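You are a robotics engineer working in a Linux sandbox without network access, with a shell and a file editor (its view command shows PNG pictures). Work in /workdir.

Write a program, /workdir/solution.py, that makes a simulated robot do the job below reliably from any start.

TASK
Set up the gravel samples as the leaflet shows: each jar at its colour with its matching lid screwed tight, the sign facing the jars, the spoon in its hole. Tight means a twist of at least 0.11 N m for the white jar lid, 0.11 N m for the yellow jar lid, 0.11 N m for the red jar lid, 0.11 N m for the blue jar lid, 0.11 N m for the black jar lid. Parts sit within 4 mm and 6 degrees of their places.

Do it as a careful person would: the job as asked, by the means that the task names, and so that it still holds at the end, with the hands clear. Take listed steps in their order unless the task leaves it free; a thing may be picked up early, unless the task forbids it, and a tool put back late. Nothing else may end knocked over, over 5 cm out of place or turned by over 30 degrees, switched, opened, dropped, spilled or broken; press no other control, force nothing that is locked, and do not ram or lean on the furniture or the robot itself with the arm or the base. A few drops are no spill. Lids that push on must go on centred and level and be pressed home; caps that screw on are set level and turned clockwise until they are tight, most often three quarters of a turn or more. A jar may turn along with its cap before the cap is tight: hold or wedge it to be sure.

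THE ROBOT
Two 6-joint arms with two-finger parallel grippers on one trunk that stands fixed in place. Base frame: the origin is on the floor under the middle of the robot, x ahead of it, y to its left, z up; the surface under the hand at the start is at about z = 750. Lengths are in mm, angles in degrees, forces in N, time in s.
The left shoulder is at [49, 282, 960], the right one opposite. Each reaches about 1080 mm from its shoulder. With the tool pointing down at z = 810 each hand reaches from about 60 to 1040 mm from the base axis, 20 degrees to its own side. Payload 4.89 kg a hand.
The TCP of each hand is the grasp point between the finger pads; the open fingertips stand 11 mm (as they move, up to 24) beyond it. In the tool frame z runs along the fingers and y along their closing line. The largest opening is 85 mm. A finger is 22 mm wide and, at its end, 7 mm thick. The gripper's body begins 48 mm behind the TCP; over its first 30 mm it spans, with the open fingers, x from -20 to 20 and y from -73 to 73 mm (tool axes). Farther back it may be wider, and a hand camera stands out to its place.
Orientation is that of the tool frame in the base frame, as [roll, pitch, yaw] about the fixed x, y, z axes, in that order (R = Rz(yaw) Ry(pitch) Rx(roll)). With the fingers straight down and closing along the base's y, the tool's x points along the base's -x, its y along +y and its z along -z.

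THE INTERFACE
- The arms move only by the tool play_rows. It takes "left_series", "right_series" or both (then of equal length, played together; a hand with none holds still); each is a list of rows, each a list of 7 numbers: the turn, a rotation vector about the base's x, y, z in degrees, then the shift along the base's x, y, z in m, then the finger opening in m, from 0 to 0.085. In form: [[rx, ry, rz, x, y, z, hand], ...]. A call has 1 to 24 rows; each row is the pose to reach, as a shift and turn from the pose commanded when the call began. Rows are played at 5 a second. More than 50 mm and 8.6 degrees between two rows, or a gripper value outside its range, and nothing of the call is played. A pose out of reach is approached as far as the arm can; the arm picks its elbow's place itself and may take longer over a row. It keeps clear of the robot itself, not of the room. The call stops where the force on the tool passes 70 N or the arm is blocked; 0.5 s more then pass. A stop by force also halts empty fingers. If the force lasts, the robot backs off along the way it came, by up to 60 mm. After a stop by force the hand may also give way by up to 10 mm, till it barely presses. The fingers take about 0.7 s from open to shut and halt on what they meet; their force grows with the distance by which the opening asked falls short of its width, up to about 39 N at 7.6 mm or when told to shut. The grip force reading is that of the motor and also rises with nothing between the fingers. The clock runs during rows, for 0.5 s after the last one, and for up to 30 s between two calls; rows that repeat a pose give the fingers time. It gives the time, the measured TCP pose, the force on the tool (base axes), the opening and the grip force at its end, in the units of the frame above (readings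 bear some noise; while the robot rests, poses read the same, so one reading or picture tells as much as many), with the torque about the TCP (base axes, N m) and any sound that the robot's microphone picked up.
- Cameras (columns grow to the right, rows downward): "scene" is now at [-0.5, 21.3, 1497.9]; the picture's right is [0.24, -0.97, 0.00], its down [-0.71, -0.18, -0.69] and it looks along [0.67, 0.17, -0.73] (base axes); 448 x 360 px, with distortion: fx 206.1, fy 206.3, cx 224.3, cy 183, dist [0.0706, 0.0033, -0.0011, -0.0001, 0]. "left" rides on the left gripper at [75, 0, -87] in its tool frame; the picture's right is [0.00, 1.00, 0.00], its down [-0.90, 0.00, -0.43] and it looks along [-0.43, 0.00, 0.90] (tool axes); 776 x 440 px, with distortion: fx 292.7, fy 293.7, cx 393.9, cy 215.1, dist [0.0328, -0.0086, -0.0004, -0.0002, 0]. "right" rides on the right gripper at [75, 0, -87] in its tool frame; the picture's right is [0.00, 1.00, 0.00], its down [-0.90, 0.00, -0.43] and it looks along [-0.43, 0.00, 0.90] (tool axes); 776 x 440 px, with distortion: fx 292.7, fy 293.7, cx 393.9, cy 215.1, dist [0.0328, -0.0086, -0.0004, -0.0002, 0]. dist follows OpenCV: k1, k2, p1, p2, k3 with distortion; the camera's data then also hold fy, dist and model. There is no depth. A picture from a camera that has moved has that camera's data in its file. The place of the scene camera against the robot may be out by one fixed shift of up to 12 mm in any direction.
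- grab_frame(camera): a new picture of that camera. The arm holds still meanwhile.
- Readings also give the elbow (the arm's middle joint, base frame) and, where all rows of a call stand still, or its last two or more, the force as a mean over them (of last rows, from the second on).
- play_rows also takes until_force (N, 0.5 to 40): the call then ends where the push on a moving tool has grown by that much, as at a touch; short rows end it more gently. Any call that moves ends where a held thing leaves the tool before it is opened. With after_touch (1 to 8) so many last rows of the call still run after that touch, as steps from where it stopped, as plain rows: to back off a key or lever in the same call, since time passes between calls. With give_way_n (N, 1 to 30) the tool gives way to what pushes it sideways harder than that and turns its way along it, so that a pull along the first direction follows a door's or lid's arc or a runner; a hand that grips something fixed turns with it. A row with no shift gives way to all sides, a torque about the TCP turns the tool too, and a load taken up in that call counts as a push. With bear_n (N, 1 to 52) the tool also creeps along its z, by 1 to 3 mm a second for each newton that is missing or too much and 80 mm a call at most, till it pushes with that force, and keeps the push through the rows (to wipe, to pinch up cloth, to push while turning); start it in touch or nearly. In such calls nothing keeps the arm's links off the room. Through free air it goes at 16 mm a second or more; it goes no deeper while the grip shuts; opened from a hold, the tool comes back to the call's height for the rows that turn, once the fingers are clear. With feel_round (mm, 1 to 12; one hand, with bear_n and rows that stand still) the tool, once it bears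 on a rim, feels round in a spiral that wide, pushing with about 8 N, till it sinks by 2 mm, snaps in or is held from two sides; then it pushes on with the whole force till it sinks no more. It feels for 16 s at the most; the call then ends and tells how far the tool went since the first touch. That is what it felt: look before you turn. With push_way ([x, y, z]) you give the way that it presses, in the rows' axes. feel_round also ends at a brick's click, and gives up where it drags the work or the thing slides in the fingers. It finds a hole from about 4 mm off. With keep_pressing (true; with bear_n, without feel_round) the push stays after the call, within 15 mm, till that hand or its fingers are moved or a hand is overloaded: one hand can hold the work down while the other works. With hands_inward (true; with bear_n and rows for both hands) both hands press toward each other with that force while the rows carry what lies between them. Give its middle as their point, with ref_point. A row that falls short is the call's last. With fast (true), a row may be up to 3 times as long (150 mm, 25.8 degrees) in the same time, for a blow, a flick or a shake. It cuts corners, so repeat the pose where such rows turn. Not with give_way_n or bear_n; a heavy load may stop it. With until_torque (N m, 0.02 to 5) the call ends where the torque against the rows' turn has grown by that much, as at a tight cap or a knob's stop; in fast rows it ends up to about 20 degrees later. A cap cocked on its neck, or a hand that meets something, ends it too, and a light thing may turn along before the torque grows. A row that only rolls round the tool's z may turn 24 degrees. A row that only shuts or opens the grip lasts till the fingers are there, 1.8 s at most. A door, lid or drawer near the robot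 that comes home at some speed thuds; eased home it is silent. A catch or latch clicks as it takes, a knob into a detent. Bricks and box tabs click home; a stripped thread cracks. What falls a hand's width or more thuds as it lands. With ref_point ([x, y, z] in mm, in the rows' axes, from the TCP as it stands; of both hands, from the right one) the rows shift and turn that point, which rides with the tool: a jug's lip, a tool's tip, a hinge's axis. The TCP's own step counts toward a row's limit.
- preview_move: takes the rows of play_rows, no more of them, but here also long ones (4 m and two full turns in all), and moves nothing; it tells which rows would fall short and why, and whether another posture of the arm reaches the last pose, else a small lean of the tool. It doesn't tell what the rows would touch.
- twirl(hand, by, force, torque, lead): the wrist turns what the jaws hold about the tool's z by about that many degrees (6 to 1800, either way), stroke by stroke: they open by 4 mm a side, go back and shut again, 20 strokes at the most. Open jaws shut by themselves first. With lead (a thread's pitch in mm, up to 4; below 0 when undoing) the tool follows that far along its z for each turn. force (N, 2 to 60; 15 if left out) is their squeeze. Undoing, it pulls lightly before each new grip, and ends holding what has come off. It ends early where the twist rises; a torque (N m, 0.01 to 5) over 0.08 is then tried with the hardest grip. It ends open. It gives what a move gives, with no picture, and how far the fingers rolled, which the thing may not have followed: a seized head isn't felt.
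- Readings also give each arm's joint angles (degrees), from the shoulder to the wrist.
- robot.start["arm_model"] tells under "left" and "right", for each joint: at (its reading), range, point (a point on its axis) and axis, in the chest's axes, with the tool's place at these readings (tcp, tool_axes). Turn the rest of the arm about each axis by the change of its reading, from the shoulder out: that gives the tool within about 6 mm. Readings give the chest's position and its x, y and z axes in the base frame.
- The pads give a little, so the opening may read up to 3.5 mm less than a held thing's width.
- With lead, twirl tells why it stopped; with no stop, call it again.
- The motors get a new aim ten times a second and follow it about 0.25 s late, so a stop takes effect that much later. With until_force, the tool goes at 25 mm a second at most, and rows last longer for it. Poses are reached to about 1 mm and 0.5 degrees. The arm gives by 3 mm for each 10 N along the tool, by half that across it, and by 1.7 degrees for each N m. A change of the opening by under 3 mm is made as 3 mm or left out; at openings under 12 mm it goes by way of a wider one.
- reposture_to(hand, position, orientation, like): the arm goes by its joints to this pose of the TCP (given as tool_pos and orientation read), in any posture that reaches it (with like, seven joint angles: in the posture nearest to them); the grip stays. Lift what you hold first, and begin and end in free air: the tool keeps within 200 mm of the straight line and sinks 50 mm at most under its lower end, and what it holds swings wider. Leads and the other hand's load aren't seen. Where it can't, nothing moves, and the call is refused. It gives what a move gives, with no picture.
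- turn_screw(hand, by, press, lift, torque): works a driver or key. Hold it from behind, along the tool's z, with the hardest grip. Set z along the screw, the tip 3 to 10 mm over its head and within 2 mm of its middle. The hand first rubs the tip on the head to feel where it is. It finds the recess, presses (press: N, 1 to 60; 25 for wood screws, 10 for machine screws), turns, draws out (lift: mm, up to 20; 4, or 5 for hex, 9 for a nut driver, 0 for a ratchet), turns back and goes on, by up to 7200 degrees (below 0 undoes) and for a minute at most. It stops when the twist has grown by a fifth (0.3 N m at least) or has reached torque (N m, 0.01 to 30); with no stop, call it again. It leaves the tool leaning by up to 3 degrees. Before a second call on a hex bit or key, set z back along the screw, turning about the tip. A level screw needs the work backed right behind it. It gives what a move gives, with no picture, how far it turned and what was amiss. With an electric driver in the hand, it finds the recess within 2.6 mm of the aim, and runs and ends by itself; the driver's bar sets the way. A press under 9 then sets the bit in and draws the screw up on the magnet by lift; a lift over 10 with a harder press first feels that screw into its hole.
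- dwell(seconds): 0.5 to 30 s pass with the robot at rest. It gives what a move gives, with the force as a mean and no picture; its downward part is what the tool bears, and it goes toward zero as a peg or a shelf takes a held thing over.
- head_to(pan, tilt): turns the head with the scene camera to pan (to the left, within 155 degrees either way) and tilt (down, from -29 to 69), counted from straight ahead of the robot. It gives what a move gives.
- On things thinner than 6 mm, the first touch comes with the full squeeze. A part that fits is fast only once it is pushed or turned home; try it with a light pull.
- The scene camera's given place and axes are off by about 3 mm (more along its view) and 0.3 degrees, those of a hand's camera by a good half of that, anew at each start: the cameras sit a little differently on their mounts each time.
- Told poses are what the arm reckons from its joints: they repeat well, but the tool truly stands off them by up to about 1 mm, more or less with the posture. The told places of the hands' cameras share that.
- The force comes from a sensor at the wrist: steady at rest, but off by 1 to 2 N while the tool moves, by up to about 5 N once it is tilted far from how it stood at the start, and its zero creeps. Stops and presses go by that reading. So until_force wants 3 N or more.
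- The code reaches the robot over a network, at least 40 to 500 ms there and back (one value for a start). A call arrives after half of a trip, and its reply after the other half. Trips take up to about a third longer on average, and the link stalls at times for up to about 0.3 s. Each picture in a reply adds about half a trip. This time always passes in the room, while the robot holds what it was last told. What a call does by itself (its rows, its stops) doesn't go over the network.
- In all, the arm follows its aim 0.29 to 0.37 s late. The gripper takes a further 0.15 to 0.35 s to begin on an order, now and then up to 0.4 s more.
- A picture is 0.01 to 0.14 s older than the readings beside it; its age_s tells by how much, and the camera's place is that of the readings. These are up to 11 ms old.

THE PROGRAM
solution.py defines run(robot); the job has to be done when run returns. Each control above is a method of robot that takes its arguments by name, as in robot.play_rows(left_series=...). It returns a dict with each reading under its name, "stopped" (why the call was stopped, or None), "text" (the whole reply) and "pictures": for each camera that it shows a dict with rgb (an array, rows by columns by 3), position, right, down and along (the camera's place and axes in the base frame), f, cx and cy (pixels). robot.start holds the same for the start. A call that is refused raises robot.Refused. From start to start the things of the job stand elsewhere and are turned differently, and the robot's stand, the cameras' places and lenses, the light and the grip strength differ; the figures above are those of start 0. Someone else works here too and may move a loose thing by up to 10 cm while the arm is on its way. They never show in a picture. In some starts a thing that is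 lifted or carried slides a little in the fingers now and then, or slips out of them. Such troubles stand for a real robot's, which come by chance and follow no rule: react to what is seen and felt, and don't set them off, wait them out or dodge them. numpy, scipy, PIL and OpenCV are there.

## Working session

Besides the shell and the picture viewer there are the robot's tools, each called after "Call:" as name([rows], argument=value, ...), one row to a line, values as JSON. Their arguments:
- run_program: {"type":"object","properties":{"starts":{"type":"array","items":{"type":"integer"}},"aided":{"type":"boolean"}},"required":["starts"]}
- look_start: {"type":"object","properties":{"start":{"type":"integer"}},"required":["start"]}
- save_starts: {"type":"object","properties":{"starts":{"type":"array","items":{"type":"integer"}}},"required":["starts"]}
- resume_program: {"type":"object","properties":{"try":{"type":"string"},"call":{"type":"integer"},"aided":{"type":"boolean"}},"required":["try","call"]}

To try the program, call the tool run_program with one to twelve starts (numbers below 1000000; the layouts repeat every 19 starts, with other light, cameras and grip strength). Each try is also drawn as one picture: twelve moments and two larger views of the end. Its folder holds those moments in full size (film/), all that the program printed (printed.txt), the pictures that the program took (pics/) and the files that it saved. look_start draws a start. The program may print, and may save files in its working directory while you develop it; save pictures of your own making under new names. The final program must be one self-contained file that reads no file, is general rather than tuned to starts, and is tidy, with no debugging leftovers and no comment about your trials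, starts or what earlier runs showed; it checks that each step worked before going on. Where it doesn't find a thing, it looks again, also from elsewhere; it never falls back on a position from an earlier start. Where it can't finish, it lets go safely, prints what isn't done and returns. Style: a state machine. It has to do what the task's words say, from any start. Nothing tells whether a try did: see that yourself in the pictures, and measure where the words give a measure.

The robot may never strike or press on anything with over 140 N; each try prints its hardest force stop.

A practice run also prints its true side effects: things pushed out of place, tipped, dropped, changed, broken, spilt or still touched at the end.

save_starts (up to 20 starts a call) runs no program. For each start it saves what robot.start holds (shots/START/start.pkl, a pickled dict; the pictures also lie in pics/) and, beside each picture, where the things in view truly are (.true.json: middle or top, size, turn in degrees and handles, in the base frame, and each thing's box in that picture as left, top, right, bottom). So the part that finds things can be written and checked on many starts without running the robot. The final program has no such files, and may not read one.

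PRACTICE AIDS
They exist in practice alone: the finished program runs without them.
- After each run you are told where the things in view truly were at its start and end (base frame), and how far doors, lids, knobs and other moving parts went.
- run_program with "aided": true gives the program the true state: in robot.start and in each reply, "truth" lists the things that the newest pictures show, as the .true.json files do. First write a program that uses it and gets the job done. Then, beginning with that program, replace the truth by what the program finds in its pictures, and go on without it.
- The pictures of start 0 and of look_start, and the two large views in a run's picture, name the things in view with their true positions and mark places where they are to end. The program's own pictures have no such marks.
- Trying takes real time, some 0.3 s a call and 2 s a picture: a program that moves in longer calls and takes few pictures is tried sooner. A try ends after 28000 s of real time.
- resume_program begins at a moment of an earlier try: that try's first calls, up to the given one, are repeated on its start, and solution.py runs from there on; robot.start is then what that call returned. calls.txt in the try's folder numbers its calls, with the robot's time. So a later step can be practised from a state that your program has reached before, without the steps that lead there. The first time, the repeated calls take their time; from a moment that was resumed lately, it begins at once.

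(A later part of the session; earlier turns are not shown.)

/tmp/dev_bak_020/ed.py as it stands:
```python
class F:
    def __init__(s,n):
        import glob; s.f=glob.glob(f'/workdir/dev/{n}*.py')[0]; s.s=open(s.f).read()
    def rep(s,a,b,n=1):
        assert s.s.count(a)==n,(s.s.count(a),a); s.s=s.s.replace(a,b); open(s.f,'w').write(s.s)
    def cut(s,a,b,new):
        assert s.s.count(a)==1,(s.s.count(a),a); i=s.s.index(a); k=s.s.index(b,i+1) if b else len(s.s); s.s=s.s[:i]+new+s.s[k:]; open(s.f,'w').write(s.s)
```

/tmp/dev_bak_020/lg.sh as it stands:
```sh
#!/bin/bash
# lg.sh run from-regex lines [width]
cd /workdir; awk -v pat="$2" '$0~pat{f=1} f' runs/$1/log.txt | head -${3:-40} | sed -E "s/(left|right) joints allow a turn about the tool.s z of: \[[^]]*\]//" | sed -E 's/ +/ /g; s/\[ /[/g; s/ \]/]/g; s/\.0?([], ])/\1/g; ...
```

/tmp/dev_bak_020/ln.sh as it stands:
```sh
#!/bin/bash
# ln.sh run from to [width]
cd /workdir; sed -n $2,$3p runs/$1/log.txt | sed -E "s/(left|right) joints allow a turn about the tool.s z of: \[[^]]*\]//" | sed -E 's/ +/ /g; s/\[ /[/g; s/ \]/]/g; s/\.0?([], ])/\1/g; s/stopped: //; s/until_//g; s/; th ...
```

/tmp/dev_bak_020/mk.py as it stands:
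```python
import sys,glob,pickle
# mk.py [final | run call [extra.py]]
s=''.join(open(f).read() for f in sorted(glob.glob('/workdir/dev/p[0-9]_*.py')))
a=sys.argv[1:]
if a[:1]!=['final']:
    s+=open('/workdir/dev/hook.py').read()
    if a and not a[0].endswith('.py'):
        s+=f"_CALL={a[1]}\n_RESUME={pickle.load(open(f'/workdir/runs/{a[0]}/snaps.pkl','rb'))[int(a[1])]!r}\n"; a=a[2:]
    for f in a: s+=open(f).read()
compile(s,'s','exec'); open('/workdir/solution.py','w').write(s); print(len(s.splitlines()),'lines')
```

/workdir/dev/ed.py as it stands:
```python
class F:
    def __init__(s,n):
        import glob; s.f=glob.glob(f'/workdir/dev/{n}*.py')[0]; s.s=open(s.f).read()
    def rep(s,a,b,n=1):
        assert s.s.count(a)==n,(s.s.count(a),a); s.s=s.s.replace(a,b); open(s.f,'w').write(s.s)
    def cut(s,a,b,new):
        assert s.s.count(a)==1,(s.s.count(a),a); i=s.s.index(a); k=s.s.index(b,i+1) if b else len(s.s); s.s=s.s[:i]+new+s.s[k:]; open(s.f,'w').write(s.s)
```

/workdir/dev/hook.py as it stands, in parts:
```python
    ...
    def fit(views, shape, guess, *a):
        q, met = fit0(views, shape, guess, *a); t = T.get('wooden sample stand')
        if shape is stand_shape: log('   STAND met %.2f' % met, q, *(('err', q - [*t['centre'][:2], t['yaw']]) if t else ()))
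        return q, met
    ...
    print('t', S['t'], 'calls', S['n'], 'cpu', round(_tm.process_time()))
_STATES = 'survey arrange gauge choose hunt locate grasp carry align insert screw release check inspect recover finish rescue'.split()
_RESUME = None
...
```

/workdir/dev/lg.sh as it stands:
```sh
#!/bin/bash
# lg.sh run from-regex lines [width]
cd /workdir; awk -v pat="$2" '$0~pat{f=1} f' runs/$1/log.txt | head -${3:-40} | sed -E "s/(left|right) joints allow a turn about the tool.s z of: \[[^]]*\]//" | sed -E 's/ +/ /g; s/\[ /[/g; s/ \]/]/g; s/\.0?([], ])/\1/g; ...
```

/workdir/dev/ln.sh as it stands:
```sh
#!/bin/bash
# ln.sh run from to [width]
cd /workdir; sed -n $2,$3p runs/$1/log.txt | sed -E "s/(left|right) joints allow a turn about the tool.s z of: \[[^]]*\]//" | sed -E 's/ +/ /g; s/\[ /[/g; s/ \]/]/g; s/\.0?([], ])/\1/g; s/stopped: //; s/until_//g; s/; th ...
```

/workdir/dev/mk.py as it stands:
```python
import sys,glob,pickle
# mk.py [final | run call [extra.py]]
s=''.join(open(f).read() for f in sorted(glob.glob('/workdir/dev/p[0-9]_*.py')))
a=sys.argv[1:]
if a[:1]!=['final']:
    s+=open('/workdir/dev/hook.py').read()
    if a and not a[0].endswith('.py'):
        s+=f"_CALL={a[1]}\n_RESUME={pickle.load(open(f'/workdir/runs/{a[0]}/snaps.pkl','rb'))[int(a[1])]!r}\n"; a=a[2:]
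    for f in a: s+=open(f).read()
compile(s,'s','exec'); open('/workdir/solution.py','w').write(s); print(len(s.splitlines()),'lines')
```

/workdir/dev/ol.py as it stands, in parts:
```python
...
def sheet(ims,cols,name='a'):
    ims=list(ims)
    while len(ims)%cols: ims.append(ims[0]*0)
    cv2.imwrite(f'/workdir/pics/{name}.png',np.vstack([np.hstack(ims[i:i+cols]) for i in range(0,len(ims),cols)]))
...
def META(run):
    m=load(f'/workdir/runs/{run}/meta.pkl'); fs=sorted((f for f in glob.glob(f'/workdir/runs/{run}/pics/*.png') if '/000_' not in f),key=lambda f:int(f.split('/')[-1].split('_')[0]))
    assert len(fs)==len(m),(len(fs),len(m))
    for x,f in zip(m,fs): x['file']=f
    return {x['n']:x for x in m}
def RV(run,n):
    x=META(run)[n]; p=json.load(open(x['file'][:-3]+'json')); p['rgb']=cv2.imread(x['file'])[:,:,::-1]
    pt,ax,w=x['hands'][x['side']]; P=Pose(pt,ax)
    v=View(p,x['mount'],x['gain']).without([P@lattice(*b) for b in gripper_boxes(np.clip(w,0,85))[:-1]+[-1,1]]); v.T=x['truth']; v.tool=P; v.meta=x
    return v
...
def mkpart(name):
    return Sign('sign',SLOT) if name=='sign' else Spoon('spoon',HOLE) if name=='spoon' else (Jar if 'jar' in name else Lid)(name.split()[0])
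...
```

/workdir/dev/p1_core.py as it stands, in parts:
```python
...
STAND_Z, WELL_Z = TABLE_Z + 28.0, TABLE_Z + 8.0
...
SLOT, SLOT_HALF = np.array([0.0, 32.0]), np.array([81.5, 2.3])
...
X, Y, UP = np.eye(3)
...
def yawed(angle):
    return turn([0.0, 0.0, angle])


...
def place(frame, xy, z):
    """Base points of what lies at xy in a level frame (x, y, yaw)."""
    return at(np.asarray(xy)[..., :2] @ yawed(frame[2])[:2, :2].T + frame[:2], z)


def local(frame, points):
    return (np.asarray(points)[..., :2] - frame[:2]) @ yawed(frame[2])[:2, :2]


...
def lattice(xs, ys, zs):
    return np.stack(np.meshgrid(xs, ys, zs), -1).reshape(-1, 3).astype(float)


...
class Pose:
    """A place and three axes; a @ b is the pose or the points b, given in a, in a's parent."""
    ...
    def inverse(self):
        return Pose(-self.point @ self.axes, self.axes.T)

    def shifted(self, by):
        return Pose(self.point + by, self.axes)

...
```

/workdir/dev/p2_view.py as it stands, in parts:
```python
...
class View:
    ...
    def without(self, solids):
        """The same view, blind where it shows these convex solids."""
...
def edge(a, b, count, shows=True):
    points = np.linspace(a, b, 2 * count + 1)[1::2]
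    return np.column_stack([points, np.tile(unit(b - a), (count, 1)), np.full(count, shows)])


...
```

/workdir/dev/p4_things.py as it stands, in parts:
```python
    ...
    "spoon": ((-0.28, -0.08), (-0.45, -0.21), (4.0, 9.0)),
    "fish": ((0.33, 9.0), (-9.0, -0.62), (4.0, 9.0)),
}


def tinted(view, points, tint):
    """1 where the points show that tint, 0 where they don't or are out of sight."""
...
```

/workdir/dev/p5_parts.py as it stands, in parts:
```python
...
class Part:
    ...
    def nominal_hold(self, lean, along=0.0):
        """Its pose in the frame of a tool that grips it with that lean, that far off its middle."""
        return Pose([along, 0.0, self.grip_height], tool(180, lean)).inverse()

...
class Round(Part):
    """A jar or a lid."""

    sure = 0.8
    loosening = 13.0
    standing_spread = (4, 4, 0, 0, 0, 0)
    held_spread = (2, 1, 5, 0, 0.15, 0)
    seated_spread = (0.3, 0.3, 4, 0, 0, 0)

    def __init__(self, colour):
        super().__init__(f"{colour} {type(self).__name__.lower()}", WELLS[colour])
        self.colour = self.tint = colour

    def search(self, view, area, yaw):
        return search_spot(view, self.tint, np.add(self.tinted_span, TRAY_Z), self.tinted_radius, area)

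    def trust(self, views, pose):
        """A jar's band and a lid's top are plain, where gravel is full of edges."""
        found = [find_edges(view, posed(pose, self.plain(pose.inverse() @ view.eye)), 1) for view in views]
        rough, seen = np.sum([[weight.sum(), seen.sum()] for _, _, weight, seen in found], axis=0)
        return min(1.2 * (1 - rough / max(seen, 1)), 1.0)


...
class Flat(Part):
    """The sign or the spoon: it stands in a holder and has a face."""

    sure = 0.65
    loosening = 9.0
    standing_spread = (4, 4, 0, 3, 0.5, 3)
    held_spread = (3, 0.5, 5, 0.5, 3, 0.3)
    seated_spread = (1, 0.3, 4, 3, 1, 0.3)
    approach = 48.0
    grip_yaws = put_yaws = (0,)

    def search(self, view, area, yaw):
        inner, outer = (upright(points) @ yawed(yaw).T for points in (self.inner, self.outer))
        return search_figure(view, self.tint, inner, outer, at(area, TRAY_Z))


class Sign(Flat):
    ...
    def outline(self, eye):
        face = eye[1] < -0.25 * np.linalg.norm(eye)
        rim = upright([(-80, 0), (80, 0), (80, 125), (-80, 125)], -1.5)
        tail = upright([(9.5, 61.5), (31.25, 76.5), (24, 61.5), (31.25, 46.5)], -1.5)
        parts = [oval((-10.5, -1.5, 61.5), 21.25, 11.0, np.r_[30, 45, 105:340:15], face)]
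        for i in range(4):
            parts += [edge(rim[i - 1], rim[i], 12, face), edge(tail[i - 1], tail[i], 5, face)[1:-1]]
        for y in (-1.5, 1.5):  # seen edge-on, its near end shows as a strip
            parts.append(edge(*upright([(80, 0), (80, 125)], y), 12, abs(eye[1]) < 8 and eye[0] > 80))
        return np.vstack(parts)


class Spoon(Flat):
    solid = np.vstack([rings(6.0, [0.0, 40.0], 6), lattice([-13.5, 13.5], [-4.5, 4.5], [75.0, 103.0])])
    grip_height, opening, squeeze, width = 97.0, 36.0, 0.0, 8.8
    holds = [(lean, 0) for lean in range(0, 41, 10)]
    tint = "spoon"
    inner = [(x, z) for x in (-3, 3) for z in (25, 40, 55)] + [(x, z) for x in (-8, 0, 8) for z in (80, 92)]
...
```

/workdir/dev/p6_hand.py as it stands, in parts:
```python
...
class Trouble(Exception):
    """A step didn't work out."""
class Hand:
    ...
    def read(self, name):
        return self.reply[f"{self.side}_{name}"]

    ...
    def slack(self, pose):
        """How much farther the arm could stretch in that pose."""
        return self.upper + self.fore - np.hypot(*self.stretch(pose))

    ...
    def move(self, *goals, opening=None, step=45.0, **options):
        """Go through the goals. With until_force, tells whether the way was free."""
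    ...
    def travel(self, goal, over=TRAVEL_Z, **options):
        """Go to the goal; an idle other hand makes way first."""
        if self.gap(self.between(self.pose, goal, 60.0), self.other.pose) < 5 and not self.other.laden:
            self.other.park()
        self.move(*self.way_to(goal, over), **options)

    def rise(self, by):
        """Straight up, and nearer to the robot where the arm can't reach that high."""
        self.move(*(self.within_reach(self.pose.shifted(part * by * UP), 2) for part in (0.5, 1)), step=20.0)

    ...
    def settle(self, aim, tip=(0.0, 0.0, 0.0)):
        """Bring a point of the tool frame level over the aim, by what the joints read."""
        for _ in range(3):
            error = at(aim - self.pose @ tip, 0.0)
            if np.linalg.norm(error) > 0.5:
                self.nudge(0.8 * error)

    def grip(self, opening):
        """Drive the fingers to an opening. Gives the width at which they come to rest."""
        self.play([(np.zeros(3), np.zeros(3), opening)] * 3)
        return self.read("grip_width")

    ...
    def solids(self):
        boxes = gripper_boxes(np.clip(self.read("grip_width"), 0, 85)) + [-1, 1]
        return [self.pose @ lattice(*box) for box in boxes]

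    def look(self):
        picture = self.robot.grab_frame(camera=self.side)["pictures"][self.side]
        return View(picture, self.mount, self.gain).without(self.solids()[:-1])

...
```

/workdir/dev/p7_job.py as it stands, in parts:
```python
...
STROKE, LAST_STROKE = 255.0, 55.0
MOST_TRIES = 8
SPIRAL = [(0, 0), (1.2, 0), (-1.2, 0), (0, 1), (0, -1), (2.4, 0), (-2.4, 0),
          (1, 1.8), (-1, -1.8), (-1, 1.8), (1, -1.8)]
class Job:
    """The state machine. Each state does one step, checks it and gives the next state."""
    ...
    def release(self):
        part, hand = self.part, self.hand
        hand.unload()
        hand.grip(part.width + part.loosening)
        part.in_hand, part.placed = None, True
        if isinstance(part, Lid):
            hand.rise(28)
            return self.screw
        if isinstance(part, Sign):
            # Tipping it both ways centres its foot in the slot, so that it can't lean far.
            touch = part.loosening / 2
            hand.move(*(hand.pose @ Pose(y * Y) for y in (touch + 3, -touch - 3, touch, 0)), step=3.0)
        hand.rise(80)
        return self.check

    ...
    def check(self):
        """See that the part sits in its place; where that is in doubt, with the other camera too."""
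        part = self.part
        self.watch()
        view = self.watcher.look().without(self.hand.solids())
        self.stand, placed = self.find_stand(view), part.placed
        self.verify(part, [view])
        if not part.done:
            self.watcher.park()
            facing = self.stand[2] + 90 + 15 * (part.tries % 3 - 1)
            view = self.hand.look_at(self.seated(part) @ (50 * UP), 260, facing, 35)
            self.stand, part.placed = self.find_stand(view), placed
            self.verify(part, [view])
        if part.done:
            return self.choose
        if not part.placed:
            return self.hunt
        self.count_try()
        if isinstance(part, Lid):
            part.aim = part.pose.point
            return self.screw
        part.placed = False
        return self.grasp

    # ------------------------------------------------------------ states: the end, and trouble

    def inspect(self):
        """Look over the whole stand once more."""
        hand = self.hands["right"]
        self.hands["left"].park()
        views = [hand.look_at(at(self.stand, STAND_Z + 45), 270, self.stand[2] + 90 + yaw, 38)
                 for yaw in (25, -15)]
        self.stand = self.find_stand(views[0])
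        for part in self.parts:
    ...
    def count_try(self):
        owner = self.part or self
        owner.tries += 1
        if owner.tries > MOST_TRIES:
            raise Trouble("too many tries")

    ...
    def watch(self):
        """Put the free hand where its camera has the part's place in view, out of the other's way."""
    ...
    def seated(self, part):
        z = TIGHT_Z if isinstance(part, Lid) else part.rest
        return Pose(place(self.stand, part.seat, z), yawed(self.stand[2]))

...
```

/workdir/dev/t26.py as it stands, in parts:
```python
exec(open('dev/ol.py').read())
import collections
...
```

```bash
cd /workdir && for s in 26 29 30 31 33 35; do echo -n "$s: "; grep " SG " runs/023_start$s/log.txt | sed -E 's/ +SG //; s/ +/ /g; s/\[ ?[-0-9.]+ /[/; s/ 82[01].0//; s/mode/m/; s/ tilt / t/' | tr '\n' '|'; echo; done; dev/lg.sh 023_start26 "== release sign" 22 200
python3 - <<'EOF'
exec(open('dev/ol.py').read())
ims=[]
for r in ('023_start26','023_start29'):
    for n,x in META(r).items():
        if x['state']=='release':
            im=cv2.imread(x['file'])[::-1,::-1][20:420,320:440].copy(); cv2.putText(im,f"{n} t{x['truth']['gravel sign']['tilt']}",(2,14),0,.5,(0,255,255)); ims.append(im)
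sheet(ims,8)
EOF
```

```text
26: 0 m2 [0.] t0|1 m2 [3.] t4|-1 m2 [1. ] t0|1 m1 [3. ] t4|-1 m1 [-3.] t4|0 m3 [-3. ] t3|creep [-3. ] t3|0 m2 [3.] t3|end [3.] t3|
29: 0 m2 [0.] t0|1 m2 [0.] t0|-1 m2 [1.] t0|1 m1 [3.] t4|-1 m1 [0.] t0|0 m3 [-4.] t4|creep [-4.] t4|0 m2 [-1.] t0|end [3.] t4|
30: 0 m2 [-0.8] t0|1 m2 [-2.2] t2|-1 m2 [0.6] t0|1 m1 [3.5] t4|-1 m1 [-3.6] t4|0 m3 [-3.6] t4|creep [-3.6] t4|0 m2 [-0.8] t0|end [-0.8] t0|
31: 0 m2 [0.] t0|1 m2 [0.] t0|-1 m2 [2.] t2|1 m1 [0.] t0|-1 m1 [-3. ] t4|0 m3 [-2. ] t2|creep [-2. ] t2|0 m2 [-0. ] t0|end [-0. ] t0|
33: 0 m2 [1.] t0|1 m2 [0.] t0|-1 m2 [-3.] t4|1 m1 [-3.] t4|-1 m1 [1.] t0|0 m3 [-3.] t4|creep [-3.] t4|0 m2 [2.] t1|end [0.] t0|
35: 0 m2 [-0. ] t0|1 m2 [4. ] t4|-1 m2 [1. ] t0|1 m1 [4. ] t4|-1 m1 [1. ] t0|0 m3 [-2. ] t2|creep [-2. ] t2|0 m2 [-0. ] t0|end [1. ] t0|
== release sign call 61 t139.4
 62 t141.2 r 3r [0 0 0 0 0 0 6.5] > [704 129.8 871.8] [-179.8 -0.2 -90.6] F [0 0.1 0.6] M [-0.02, 0, 0.01] w 6.8 0 
 63 t142.8 r 3r [0 0 0 0 0 0 14] > [704 129.8 871.8] [-179.8 -0.2 -90.6] F [-0.1 0.1 0.5] M [-0.02, 0, 0] w 14.1 0 
 64 t144.7 r 3r [0 0 0 0 0 0 40] > [704 129.8 871.8] [-179.8 -0.2 -90.6] F [-0.2 0.3 0.3] M [-0.06, -0.02, 0.01] w 39.9 0 
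 65 t146.4 r 5r [0 0 0 0 0 50 40] > [703.9 130 922.3] [-179.8 -0.2 -90.6] F [0.3 0.1 0.2] M [-0.02, 0.06, -0.01] w 39.9 0 
 66 look right
 SG 0 mode2 [-2 0] 820 tilt 0
 67 t147.7 r 3r [0 0 0 0.1 -0.2 -50.5 40] > [703.7 129.9 871.5] [-179.8 -0.2 -90.6] F [-0.9 0.2 1] M [-0.04, -0.1, 0] w 39.9 0 
 68 t149.4 r 3r [0 0 0 0 0 0 0] > [703.7 129.9 871.5] [-179.8 -0.2 -90.6] F [-1 -0.1 0.8] M [0.01, -0.11, 0.01] w 2.7 34.9 
 69 t150.4 r 2r [0 0 0 0 0 8 0] > [703.8 130 879.4] [-179.8 -0.2 -90.6] F [-0.6 -0.3 -0.1] M [0.03, -0.07, -0.01] w 2.7 34.4 
 70 t151.5 r 2r [0 0 0 -0.6 -0.2 0 0] > [703 129.8 879.4] [-179.7 -0.2 -90.6] F [0.4 -0.5 -0.2] M [0.03, -0.04, 0.05] w 2.7 35.1 
 71 t153.5 r 8r [0 0 0 0 0 -14 0] {force: 4} > [703.2 129.6 871.2] [-179.8 -0.2 -90.6] F [0.2 0.1 1.4] M [-0.07, -0.02, 0.03] w 2.7 34.8 stopped in row 7 (right hand): TOUCH; the commanded pose now li
 72 t155.3 r 3r [0 0 0 0 0 0 6.5] > [703.1 129.6 871.2] [-179.8 -0.2 -90.6] F [-0.3 -0.1 0.8] M [0.03, -0.03, 0.01] w 6.1 0 
 73 t156.8 r 3r [0 0 0 0 0 0 14] > [703.1 129.6 871.2] [-179.8 -0.2 -90.6] F [-0.1 -0.2 1.1] M [0.04, 0, 0.01] w 14.1 0 
 74 t158.6 r 3r [0 0 0 0 0 0 40] > [703.1 129.6 871.2] [-179.8 -0.2 -90.6] F [-0.2 0 1.1] M [0.01, -0.01, 0.01] w 39.9 0.2 
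 75 t160.3 r 5r [0 0 0 0.9 0.2 50.6 40] > [704.4 130.1 921.8] [-179.7 -0.2 -90.6] F [-0.3 -0.2 0.9] M [0.03, -0.02, -0.02] w 39.9 0.1 
 76 look right
 SG 1 mode2 [-1 3] 820 tilt 4
 77 t161.6 r 3r [0 0.1 -0 -0.4 -0.3 -50 40] > [703.3 129.4 871.9] [-179.8 -0.2 -90.6] F [-0.5 -0.1 0.5] M [0.01, -0.06, -0.01] w 39.9 0 
 78 t163.5 r 3r [0 0 0 0 0 0 0] > [703.3 129.4 871.9] [-179.8 -0.2 -90.6] F [-0.5 0.1 0.7] M [-0.01, -0.05, -0.01] w 2.7 35 
 79 t164.5 r 2r [0 0 0 0 0 8 0] > [703.5 129.6 880.2] [-179.8 -0.2 -90.6] F [-0.2 -0.3 -0.4] M [0.04, 0.01, 0] w 2.7 34.2 
 80 t165.6 r 2r [0 0 0 1.2 0.2 0 0] > [704.5 129.8 879.9] [-179.9 -0.2 -90.5] F [-1 0.1 -0.3] M [-0.01, -0.01, 0.03] w 2.7 34.3 
```

View /workdir/pics/a.png

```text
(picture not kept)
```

```bash
cd /workdir && cp -r dev /tmp/dev_bak_023 && python3 - <<'EOF'
exec(open('dev/ed.py').read())
f=F('p5')
if 'overhang' not in f.s:
    f.rep("    loosening = 13.0\n","    loosening = (13.0,)\n")
    f.rep("    loosening = 9.0\n","    loosening = (3.5, 12.0)  # it comes to rest between the fingers before they leave it\n")
    f.rep('''            parts.append(edge(*upright([(80, 0), (80, 125)], y), 12, abs(eye[1]) < 8 and eye[0] > 80))
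        return np.vstack(parts)
''','''            parts.append(edge(*upright([(80, 0), (80, 125)], y), 12, abs(eye[1]) < 8 and eye[0] > 80))
        return np.vstack(parts)

    def overhang(self, view, pose):
        """How far along y its blue top edge reaches out from that pose, as seen from above."""
        offsets = np.arange(-13.0, 13.1, 0.25)
        lines = lattice(np.linspace(-50, 70, 25), offsets, [125.0]).reshape(len(offsets), -1, 3)
        return max(offsets[tinted(view, pose @ lines, "board").mean(1) > 0.6], key=abs, default=0.0)
''')
    f=F('p4'); f.rep('''    "fish": ((0.33, 9.0), (-9.0, -0.62), (4.0, 9.0)),
''','''    "fish": ((0.33, 9.0), (-9.0, -0.62), (4.0, 9.0)),
    "board": ((-9.0, -0.15), (0.0, 9.0), (3.6, 9.0)),
''')
    f=F('p7')
    f.rep("        hand.grip(part.width + part.loosening)\n","        for play in part.loosening:\n            hand.grip(part.width + play)\n")
    f.cut("        if isinstance(part, Sign):\n            # Tipping","        hand.rise(80)","")
    f.rep("        if part.done:\n            return self.choose\n","        if part.done:\n            return self.steady if self.sign.done else self.choose\n")
    f.rep('''    # ------------------------------------------------------------ states: the end, and trouble
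''','''    def steady(self):
        """Look along the sign from above, and tip it upright if it leans far in its loose slot."""
        sign, hand = self.sign, self.hands[self.sign.side]
        hold = max((sign.nominal_hold(*hold).inverse() for hold in sign.holds),
                   key=lambda hold: min(hand.slack(self.seated(sign).shifted(50 * UP) @ hold), 10))
        hand.travel(self.seated(sign).shifted(50 * UP) @ hold, opening=40.0)
        view = hand.look()
        frame, met = fit([view.without(self.solids(placed=True))], stand_shape, self.stand, [2.0, 2.0, 0.1])
        if met > 0.35:
            self.stand = frame
        overhang = sign.overhang(view, self.seated(sign))
        if abs(overhang) < MOST_OVERHANG:
            return self.choose
        self.count_try()
        upright = self.seated(sign) @ Pose(-0.7 * np.sign(overhang) * Y) @ hold
        if not hand.move(upright, step=5.0, until_force=4):
            raise Trouble("the fingers met the sign")
        hand.settle(upright.point)
        hand.grip(sign.width + 2.2)
        hand.grip(sign.opening)
        return self.steady

    # ------------------------------------------------------------ states: the end, and trouble
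'''.replace("upright = self","around = self").replace("hand.move(upright,","hand.move(around,").replace("settle(upright.point)","settle(around.point)"))
    f.rep("MOST_TRIES = 8\n","MOST_OVERHANG = 7.5  # of the sign's top; its middle is then 3 mm off the slot\nMOST_TRIES = 8\n")
EOF
sed -i "s/check inspect recover/check steady inspect recover/" dev/hook.py
python3 - <<'EOF'
exec(open('dev/ol.py').read())
sg=mkpart('sign')
for s in (26,29,30,31,33,35):
    r=f'023_start{s}'; out=[]
    for n,x in META(r).items():
        if x['state']=='release':
            v=RV(r,n); st=x['stand']; P=lambda st:Pose(place(st,SLOT,WELL_Z),yawed(st[2]))
            fr,met=fit([v.without([P(st)@sg.solid])],stand_shape,st+[1.5,0,0],[2,2,.1])
            out.append('t%d:%.1f(%.1f)'%(x['truth']['gravel sign']['tilt'],sg.overhang(v,P(fr)),met))
    print(s,*out)
EOF
```

```text
26 t0:-2.0(1.0) t4:9.0(1.0) t0:-1.8(1.0) t4:9.0(1.0) t4:-9.2(0.9) t3:-7.0(1.0) t3:-7.0(1.0) t3:6.8(0.9)
29 t0:-1.8(0.9) t0:-1.8(0.9) t0:-1.5(0.9) t4:9.0(0.9) t0:1.5(0.9) t4:-9.2(0.9) t4:-9.2(0.9) t0:-2.5(0.9)
30 t0:-1.8(0.9) t2:-5.2(0.9) t0:1.8(0.9) t4:9.2(0.9) t4:-8.8(0.9) t4:-8.8(0.9) t4:-8.8(0.9) t0:-1.8(0.9)
31 t0:-1.8(1.0) t0:-2.2(1.0) t2:4.5(1.0) t0:-2.0(1.0) t4:-9.0(1.0) t2:-5.5(1.0) t2:-5.5(1.0) t0:-1.5(1.0)
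33 t0:1.5(0.9) t0:-1.8(0.9) t4:-9.0(0.9) t4:-9.0(0.9) t0:1.8(0.9) t4:-9.0(0.9) t4:-9.0(0.9) t1:4.2(0.9)
35 t0:-1.5(1.0) t4:9.2(1.0) t0:1.5(1.0) t4:9.2(0.9) t0:1.5(1.0) t2:-5.8(0.9) t2:-5.8(0.9) t0:-1.2(1.0)
```

```bash
cd /workdir && python3 - <<'EOF'
exec(open('dev/ed.py').read())
f=F('p7')
if "or self.part.tries > 2" not in f.s:
    f.rep("        if abs(overhang) < MOST_OVERHANG:\n","        if abs(overhang) < MOST_OVERHANG or self.part.tries > 2:\n")
    f.rep("MOST_OVERHANG = 7.5  # of the sign's top; its middle is then 3 mm off the slot","MOST_OVERHANG = 7.5       # of the sign's top; its middle is then nearly 3 mm off")
EOF
cat > dev/x_sign.py <<'EOF'

def _sg(tag):
    t, s = _T['gravel sign'], _T['wooden sample stand']
    _log('   SG', tag, local(np.array([*s['centre'][:2], s['yaw']]), t['centre']) - SLOT, t['centre'][2], 'tilt', t['tilt'])
_ov = Sign.overhang
def _ov2(s, v, p):
    o = _ov(s, v, p); _sg('o%.1f' % o); return o
Sign.overhang = _ov2
_K = [1, -1, 1, -1]
def choose(self):
    if self.sign.done and _K:
        h = self.hands['right']; top = h.pose; k = _K.pop(); self.sign.tries = 0
        h.move(top.shifted(-50 * UP), step=10.); h.move(h.pose @ Pose(k * 23.5 * Y), step=2.); h.move(top.shifted(-50 * UP), top, step=15.)
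        _log('   SG tip'); return self.steady
    self.part = next((p for p in self.parts[-2:] if not p.done), None)
    if self.part is None: return self.finish
    self.watch()
    return self.check if self.part.placed else self.locate
Job.choose = choose
EOF
python3 dev/mk.py dev/x_sign.py; grep -n "passed its limit" runs/022_start36/log.txt | cut -c1-60; grep -n '!!' runs/022_start*/log.txt | cut -c1-200
```

```text
1553 lines
387:  221 t467.4 r 17r [ -0.  -0. -55.   0.   0.   0.  22.] 
392:  226 t480.7 r 17r [  -0.   -0. -255.    0.    0.    0. 
runs/022_start27/log.txt:39:!!  Trouble the left hand was stopped: stopped in row 4 (left hand): the held thing left the tool; the commanded pose is now the measured one
runs/022_start28/log.txt:500:!!  Trouble the right hand was stopped: stopped in row 5 (right hand): the held thing left the tool; the commanded pose is now the measured one
runs/022_start30/log.txt:239:!!  Trouble it isn't between the fingers
runs/022_start35/log.txt:303:!!  Trouble the right hand was stopped: stopped in row 3 (right hand): the held thing left the tool; the commanded pose is now the measured one
runs/022_start35/log.txt:355:!!  Trouble the right hand was stopped: stopped in row 4 (right hand): the held thing left the tool; the commanded pose is now the measured one
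```

Call:
run_program(starts=[28,29,30,35], aided=true)

```text
start 28: the program ran to its end; ended at 353 s after 172 calls; force stops 0; side effects: none; picture: runs/024_start28/film.png
truly, at the start (base frame, mm): wooden sample stand middle [874.0, 100.0, 764.0], turned -133.0 degrees; white gravel jar middle [929.0, 305.0, 789.0], turned -85.0 degrees; yellow gravel jar middle [794.0, 430.0, 789.0], turned -85.0 degrees; red gravel jar middle [861.0, 368.0, 789.0], turned -85.0 degrees; blue gravel jar middle [805.0, 295.0, 789.0], turned -85.0 degrees; black gravel jar middle [917.0, 441.0, 789.0], turned -85.0 degrees; gravel sign middle [901.0, -150.0, 816.0], turned -90.0 degrees; green sample spoon middle [895.0, -252.0, 806.0], turned -90.0 degrees; white jar lid middle [752.0, -170.0, 761.0], turned -90.0 degrees; yellow jar lid middle [752.0, -238.0, 761.0], turned -90.0 degrees; red jar lid middle [820.0, -205.0, 761.0], turned -90.0 degrees; blue jar lid middle [820.0, -130.0, 761.0], turned -90.0 degrees; black jar lid middle [752.0, -102.0, 761.0], turned -90.0 degrees; jar tray middle [861.0, 368.0, 756.0], turned -85.0 degrees; lid tray middle [820.0, -170.0, 760.0], turned -90.0 degrees
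truly, at the end (base frame, mm): wooden sample stand middle [717.0, 78.0, 764.0], turned -90.0 degrees; white gravel jar middle [929.0, 305.0, 789.0], turned -85.0 degrees; yellow gravel jar middle [794.0, 430.0, 789.0], turned -85.0 degrees; red gravel jar middle [861.0, 368.0, 789.0], turned -85.0 degrees; blue gravel jar middle [805.0, 295.0, 789.0], turned -85.0 degrees; black gravel jar middle [917.0, 441.0, 789.0], turned -85.0 degrees; gravel sign middle [750.0, 79.0, 820.0], turned -90.0 degrees; green sample spoon middle [750.0, -29.0, 810.0], turned -90.0 degrees; white jar lid middle [751.0, -170.0, 761.0], turned -90.0 degrees; yellow jar lid middle [751.0, -238.0, 761.0], turned -90.0 degrees; red jar lid middle [819.0, -205.0, 761.0], turned -90.0 degrees; blue jar lid middle [819.0, -130.0, 761.0], turned -90.0 degrees; black jar lid middle [751.0, -102.0, 761.0], turned -90.0 degrees; jar tray middle [861.0, 368.0, 756.0], turned -85.0 degrees
truly, parts that move: on/off key slides from 0 (shut) to 2 (open) mm: -0 at the start, -0 to -0 on the way, -0 at the end; tare key slides from 0 (shut) to 2 (open) mm: -0 at the start, -0 to -0 on the way, -0 at the end
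arrange (stand): it has moved
Not done: black jar, blue jar, red jar, yellow jar, white jar, white lid, yellow lid, red lid, blue lid, black lid
t 353.1 calls 172 cpu 49

start 29: the program ran to its end; ended at 317 s after 158 calls; force stops 0; side effects: none; picture: runs/024_start29/film.png
truly, at the start (base frame, mm): wooden sample stand middle [833.0, 39.0, 764.0], turned 159.0 degrees; white gravel jar middle [928.0, 244.0, 789.0], turned -92.0 degrees; yellow gravel jar middle [808.0, 384.0, 789.0], turned -92.0 degrees; red gravel jar middle [868.0, 314.0, 789.0], turned -92.0 degrees; blue gravel jar middle [804.0, 248.0, 789.0], turned -92.0 degrees; black gravel jar middle [932.0, 380.0, 789.0], turned -92.0 degrees; gravel sign middle [895.0, -204.0, 816.0], turned -93.0 degrees; green sample spoon middle [884.0, -305.0, 806.0], turned -93.0 degrees; white jar lid middle [745.0, -216.0, 761.0], turned -93.0 degrees; yellow jar lid middle [742.0, -284.0, 761.0], turned -93.0 degrees; red jar lid middle [811.0, -255.0, 761.0], turned -93.0 degrees; blue jar lid middle [815.0, -180.0, 761.0], turned -93.0 degrees; black jar lid middle [749.0, -148.0, 761.0], turned -93.0 degrees; lid tray middle [813.0, -220.0, 760.0], turned -93.0 degrees
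truly, at the end (base frame, mm): wooden sample stand middle [726.0, 35.0, 764.0], turned -90.0 degrees; white gravel jar middle [928.0, 244.0, 789.0], turned -92.0 degrees; yellow gravel jar middle [808.0, 384.0, 789.0], turned -92.0 degrees; red gravel jar middle [868.0, 314.0, 789.0], turned -92.0 degrees; blue gravel jar middle [804.0, 248.0, 789.0], turned -92.0 degrees; black gravel jar middle [932.0, 380.0, 789.0], turned -92.0 degrees; gravel sign middle [759.0, 35.0, 821.0], turned -90.0 degrees; green sample spoon middle [758.0, -73.0, 810.0], turned -90.0 degrees; white jar lid middle [745.0, -216.0, 761.0], turned -93.0 degrees; yellow jar lid middle [742.0, -284.0, 761.0], turned -93.0 degrees; red jar lid middle [811.0, -255.0, 761.0], turned -93.0 degrees; blue jar lid middle [815.0, -180.0, 761.0], turned -93.0 degrees; black jar lid middle [748.0, -148.0, 761.0], turned -93.0 degrees; lid tray middle [813.0, -220.0, 760.0], turned -93.0 degrees; jar tray middle [868.0, 314.0, 756.0], turned -92.0 degrees
truly, parts that move: on/off key slides from 0 (shut) to 2 (open) mm: -0 at the start, -0 to -0 on the way, -0 at the end; tare key slides from 0 (shut) to 2 (open) mm: -0 at the start, -0 to -0 on the way, -0 at the end
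Not done: black jar, blue jar, red jar, yellow jar, white jar, white lid, yellow lid, red lid, blue lid, black lid
t 316.6 calls 158 cpu 37

start 30: the program ran to its end; ended at 333 s after 163 calls; force stops 0; side effects: none; picture: runs/024_start30/film.png
truly, at the start (base frame, mm): wooden sample stand middle [849.0, 40.0, 764.0], turned -2.0 degrees; white gravel jar middle [902.0, 233.0, 789.0], turned -83.0 degrees; yellow gravel jar middle [763.0, 353.0, 789.0], turned -83.0 degrees; red gravel jar middle [832.0, 293.0, 789.0], turned -83.0 degrees; blue gravel jar middle [779.0, 218.0, 789.0], turned -83.0 degrees; black gravel jar middle [886.0, 368.0, 789.0], turned -83.0 degrees; gravel sign middle [889.0, -158.0, 816.0], turned -91.0 degrees; green sample spoon middle [880.0, -260.0, 806.0], turned -91.0 degrees; white jar lid middle [739.0, -175.0, 761.0], turned -91.0 degrees; yellow jar lid middle [738.0, -243.0, 761.0], turned -91.0 degrees; red jar lid middle [806.0, -211.0, 761.0], turned -91.0 degrees; blue jar lid middle [808.0, -136.0, 761.0], turned -91.0 degrees; black jar lid middle [740.0, -107.0, 761.0], turned -91.0 degrees; lid tray middle [807.0, -176.0, 760.0], turned -91.0 degrees; jar tray middle [832.0, 293.0, 756.0], turned -83.0 degrees
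truly, at the end (base frame, mm): wooden sample stand middle [791.0, 55.0, 764.0], turned -141.0 degrees; white gravel jar middle [902.0, 233.0, 789.0], turned -83.0 degrees; yellow gravel jar middle [763.0, 353.0, 789.0], turned -83.0 degrees; red gravel jar middle [832.0, 293.0, 789.0], turned -83.0 degrees; blue gravel jar middle [779.0, 218.0, 789.0], turned -83.0 degrees; black gravel jar middle [886.0, 368.0, 789.0], turned -83.0 degrees; gravel sign middle [811.0, 30.0, 820.0], turned -141.0 degrees; green sample spoon middle [727.0, -37.0, 810.0], turned -141.0 degrees; white jar lid middle [737.0, -174.0, 761.0], turned -91.0 degrees; yellow jar lid middle [735.0, -242.0, 761.0], turned -91.0 degrees; red jar lid middle [804.0, -211.0, 761.0], turned -91.0 degrees; blue jar lid middle [805.0, -136.0, 761.0], turned -91.0 degrees; black jar lid middle [738.0, -106.0, 761.0], turned -91.0 degrees; jar tray middle [832.0, 293.0, 756.0], turned -83.0 degrees; lid tray middle [803.0, -176.0, 760.0], turned -91.0 degrees
truly, parts that move: on/off key slides from 0 (shut) to 2 (open) mm: -0 at the start, -0 to -0 on the way, -0 at the end; tare key slides from 0 (shut) to 2 (open) mm: -0 at the start, -0 to -0 on the way, -0 at the end
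arrange (stand): the stand doesn't show
Not done: black jar, blue jar, red jar, yellow jar, white jar, white lid, yellow lid, red lid, blue lid, black lid
t 332.8 calls 163 cpu 48

start 35: the program ran to its end; ended at 313 s after 160 calls; force stops 0; side effects: none; picture: runs/024_start35/film.png
truly, at the start (base frame, mm): wooden sample stand middle [785.0, 71.0, 764.0], turned 91.0 degrees; white gravel jar middle [771.0, 260.0, 789.0], turned -88.0 degrees; yellow gravel jar middle [643.0, 392.0, 789.0], turned -88.0 degrees; red gravel jar middle [707.0, 326.0, 789.0], turned -88.0 degrees; blue gravel jar middle [647.0, 256.0, 789.0], turned -88.0 degrees; black gravel jar middle [767.0, 396.0, 789.0], turned -88.0 degrees; gravel sign middle [736.0, -213.0, 816.0], turned -90.0 degrees; green sample spoon middle [730.0, -315.0, 806.0], turned -90.0 degrees; white jar lid middle [586.0, -233.0, 761.0], turned -90.0 degrees; yellow jar lid middle [586.0, -301.0, 761.0], turned -90.0 degrees; red jar lid middle [654.0, -268.0, 761.0], turned -90.0 degrees; blue jar lid middle [654.0, -193.0, 761.0], turned -90.0 degrees; black jar lid middle [586.0, -165.0, 761.0], turned -90.0 degrees; lid tray middle [654.0, -233.0, 760.0], turned -90.0 degrees; jar tray middle [707.0, 326.0, 756.0], turned -88.0 degrees; tare key middle [844.0, -365.0, 777.0], slid to -0.0 (shut 0.0, open 2.0)
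truly, at the end (base frame, mm): wooden sample stand middle [566.0, 18.0, 764.0], turned -90.0 degrees; white gravel jar middle [771.0, 260.0, 789.0], turned -88.0 degrees; yellow gravel jar middle [643.0, 392.0, 789.0], turned -88.0 degrees; red gravel jar middle [707.0, 326.0, 789.0], turned -88.0 degrees; blue gravel jar middle [647.0, 256.0, 789.0], turned -88.0 degrees; black gravel jar middle [767.0, 396.0, 789.0], turned -88.0 degrees; gravel sign middle [600.0, 18.0, 821.0], turned -90.0 degrees; green sample spoon middle [598.0, -91.0, 810.0], turned -90.0 degrees; white jar lid middle [586.0, -234.0, 761.0], turned -90.0 degrees; yellow jar lid middle [586.0, -302.0, 761.0], turned -90.0 degrees; red jar lid middle [654.0, -268.0, 761.0], turned -90.0 degrees; blue jar lid middle [653.0, -193.0, 761.0], turned -90.0 degrees; black jar lid middle [585.0, -166.0, 761.0], turned -90.0 degrees; jar tray middle [707.0, 326.0, 756.0], turned -88.0 degrees; lid tray middle [653.0, -233.0, 760.0], turned -90.0 degrees; tare key middle [844.0, -365.0, 777.0], slid to -0.0 (shut 0.0, open 2.0)
truly, parts that move: tare key slides from 0 (shut) to 2 (open) mm: -0 at the start, -0 to -0 on the way, -0 at the end; on/off key slides from 0 (shut) to 2 (open) mm: -0 at the start, -0 to -0 on the way, -0 at the end
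Not done: black jar, blue jar, red jar, yellow jar, white jar, white lid, yellow lid, red lid, blue lid, black lid
t 312.9 calls 160 cpu 31
```

```bash
cd /workdir && for s in 28 29 30 35; do echo -n "$s: "; grep " SG " runs/024_start$s/log.txt | sed -E 's/ +SG //; s/ +/ /g; s/\[.*\]//; s/ 82[01].0//; s/mode/m/; s/ +tilt / t/' | tr '\n' '|'; echo; done; echo; dev/ln.sh 022_start36 378 398 230; echo; dev/ln.sh 022_start35 296 312 200
```

```text
28: o-1.5 t0|tip|o9.2 t4|o-5.0 t2|tip|o-8.8 t4|o1.8 t0|tip|o9.2 t4|o9.2 t4|o-8.8 t4|o1.8 t0|tip|o-8.8 t4|o-8.8 t4|o1.5 t0|o1.8 t0|
29: o4.2 t2|tip|o9.2 t4|o9.2 t4|o-2.0 t0|tip|o-9.2 t4|o5.2 t2|tip|o9.2 t4|o-1.8 t0|tip|o-7.0 t3|o-9.2 t4|o-9.2 t4|o-9.2 t4|o4.2 t2|
30: o-1.5 t0|tip|o9.2 t4|o-8.8 t4|o1.8 t0|tip|o-8.8 t4|o1.8 t0|tip|o9.2 t4|o-6.5 t3|tip|o-8.8 t4|o1.5 t0|o1.5 t0|
35: o-8.8 t4|o-8.8 t4|o1.5 t0|tip|o9.0 t4|o-8.8 t4|o-1.2 t0|tip|o-8.8 t4|o1.5 t0|tip|o9.2 t4|o-4.5 t1|tip|o-8.8 t4|o5.0 t2|o5.5 t2|

== screw red lid call 212 t439.8
 213 t442.4 r 9r [0.2 -0.2 43.6 0.7 -1.5 -6 22] > [619 -92.7 869.4] [-179.8 0 -6.6] F [-0.5 -0.4 0] M [0.07, -0.09, 0.01] w 22 0 
 214 t444.6 r 10r [0 0 0 0 0 -18.9 22] {force: 4} > [619.5 -92.6 859.5] [-179.8 0 -6.6] F [-0.7 -0.4 1.2] M [0.03, -0.11, 0.01] w 22 0.2 row 8: TOUCH
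 215 t449.2 r 17r [-0 -0 -255 0 0 0 22] {bear_n: 15, torque: 0.135} > [619.9 -91 857.6] [179.9 -0.3 98.7] F [-0.3 3.3 11.8] M [0.24, -0.12, 0.03] w 22 0.5 
 216 t450.3 r 2r [0 0 0 0 0 14.9 22] > [619.1 -92.9 865.5] [-179.7 0.1 98.6] F [-0.4 -0.2 -1.4] M [0.02, -0.07, 0] w 22 0 
 217 t455.4 r 22r [0.3 0.1 175.2 -0.1 0.1 2.8 22] > [618.7 -92.8 869] [180 -0.2 -86.3] F [-0.3 -0.3 -0.8] M [0.04, -0.07, 0] w 22 0.1 
 218 t458.4 r 11r [-0.1 0.1 79.6 -0.1 0 1.2 22] > [618.8 -92.9 869.9] [179.9 -0.2 -7] F [-0.6 0.1 -0.9] M [0, -0.09, 0.01] w 22 0.1 
 219 t460.7 r 10r [0 0 0 0 0 -19.4 22] {force: 4} > [618.8 -92.8 857.8] [179.9 -0.2 -7.1] F [-0.3 -0.7 0.4] M [0.08, -0.06, 0.02] w 22 0.1 row 9: TOUCH
 220 t465.8 r 17r [-0 -0 -255 0 0 0 22] {bear_n: 30, torque: 0.135} > [618.6 -90.9 854.7] [179.9 -0.3 98.5] F [-6.5 1.4 27.9] M [0.04, 0.34, 0.05] w 21.2 3 
 221 t467.4 r 17r [-0 -0 -55 0 0 0 22] {bear_n: 48, torque: 0.18} > [619.8 -90.6 854.8] [-179.8 -0.4 97.5] F [0.2 -1.1 4] M [0.07, -0.1, 0.01] w 25.6 0 (the readings are from after the stop)
 222 t468.1 r 2r [0 0 0 0 0 11 22] > [619.4 -90.7 863.8] [-179.9 -0.3 97.6] F [-0.2 0 -1.4] M [0, -0.03, 0.01] w 24.8 0 row 2: the held thing left the tool
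 223 t473.3 r 22r [0.1 -0.3 175.9 -0.3 -1.4 3.9 22] > [619 -91.5 867.3] [-180 -0.4 -86.4] F [-0.2 -0.2 -0.8] M [0.04, -0.04, 0.01] w 22.4 0.1 
 224 t476.2 r 11r [0.1 0.1 79.9 -0.2 -0.6 1.8 22] > [618.7 -92.5 869.7] [179.9 -0.1 -6.6] F [-0.7 -0.2 -0.9] M [0.04, -0.12, 0.02] w 22.4 0.1 
 225 t478.8 r 10r [0 0 0 0 0 -19.2 22] {force: 4} > [618.7 -92.3 855.6] [179.9 0 -6.7] F [-0.4 -0.6 0.2] M [0.07, -0.09, 0.02] w 22.4 0.1 row 10: TOUCH
 226 t480.7 r 17r [-0 -0 -255 0 0 0 22] {bear_n: 40, torque: 0.135} > [619.9 -91.3 855.7] [179.7 0.1 -41.5] F [-0.3 -0.2 0.6] M [0.01, -0.01, 0] w 13.6 0.1 (the readings are from after the stop)
 227 t482.3 r 17r [-0 -0 -55 0 0 0 22] {bear_n: 48, torque: 0.18} > [620.9 -90.6 855.4] [179.8 -0.2 -43.5] F [-2.2 -0.8 4.5] M [0.02, -0.12, -0.03] w 18.4 0.1 row 6: the torque grew by the amount asked
 228 t484.1 r 2r [0 0 0 0 0 11.2 22] > [620.8 -90.8 865] [179.9 -0.3 -43.2] F [-0.7 -0.2 -1.2] M [0.03, -0.12, 0] w 22 0.2 
 229 t486.1 r 6r [0 0 0 0 0 50 22] > [621.4 -90.8 914.7] [179.9 -0.3 -43.2] F [-0.4 0.3 -1] M [-0.04, -0.08, 0] w 22.4 0.1 
== check red lid call 229 t486.1
 230 look left
 STAND met 0.97 [626.9 -91 -90.2] err [2.9 1 -0.2]

 163 t345.4 r 2r [0 0 0 -0.4 -0.2 0 22] > [557 115.4 868.9] [179.9 0.1 11.5] F [-0.6 0.2 -0.4] M [-0.03, -0.09, 0] w 22.4 0.1 
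 164 t346.5 r 2r [0 0 0 0.5 -0.3 0 22] > [557.9 114.7 869.1] [179.9 0.1 11.5] F [-0.9 0.3 -0.4] M [-0.04, -0.12, 0] w 22.4 0.2 
 165 t348.8 r 10r [0 0 0 0 0 -18.6 22] {force: 4} > [557.8 114.9 857.7] [179.9 0.1 11.5] F [-0.6 0.1 1.2] M [-0.02, -0.08, 0.02] w 22.4 0.1 row 9: TOUCH
 166 t353 r 17r [-0 -0 -255 0 0 0 22] {bear_n: 30, torque: 0.135} > [559.3 114.1 855] [179.8 0.5 116.9] F [-1 -6.6 30.7] M [-0.24, 0.22, 0.03] w 20.3 2.5 
 167 t357.6 r 17r [-0 -0 -55 0 0 0 22] {bear_n: 48, torque: 0.18} > [559.4 116.2 820.7] [179.5 -0.4 79.3] F [-0.5 -0.4 4.8] M [-0.02, -0.07, -0.01] w 87.8 0.1 row 14: the torque grew by the amount ask
 168 t358.8 r 2r [0 0 0 0 0 11.4 22] > [559.8 116.2 833.9] [179.4 -0.5 79.6] F [-2.5 -1.6 8.6] M [-0.02, -0.09, -0.02] w 76.3 4.7 
 169 t359.8 r 6r [0 0 0 0 0 50 22] > [559.5 115.9 854.3] [179.5 -0.4 79.6] F [-0.3 0 -0.5] M [-0.01, -0.05, -0.01] w 28.7 1.6 row 3: the held thing left the tool
!! Trouble the right hand was row 3: the held thing left the tool
== recover white lid call 169 t359.8
 170 t362.2 l 8r [4.1 40.1 11.3 162.5 266.2 -5.6 85] > [539.9 419.8 1003.4] [179.9 -0.1 179.7] F [0.6 -1 -0.5] M [0.12, 0.08, 0.01] w 85 0 
 171 t363.9 r 3r [0 0 0 0 0 0 42.7] > [559.5 116.1 854.3] [179.6 -0.3 79.6] F [-0.2 -0.2 -0.1] M [0.03, -0.03, 0] w 42.3 0 
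 172 t365.9 r 6r [0 0 0 0 0 63.7 42.7] > [559.6 115.9 918.2] [179.6 -0.3 79.6] F [-0.5 0 -0.5] M [0.01, -0.08, -0.01] w 42.3 0 
== check white lid call 172 t365.9
 173 t368.3 l 8r [-4.5 -39.9 -11.4 -162.9 -265.2 5.5 85] > [376.5 154.7 1008.2] [-179.7 40.3 168.2] F [-2 0.5 -2] M [-0.09, -0.39, -0.01] w 85 0 
 174 look left
 STAND met 0.96 [565 17.7 -90.3] err [-1 -1.3 -0.3]
 FIT white lid 2 met 0.96 [559.4 114.1 823.9] d [-0.4 -0 -0.4] [0 -0 0] err [-0.6 -1.9 -1.1] tilt 0
```

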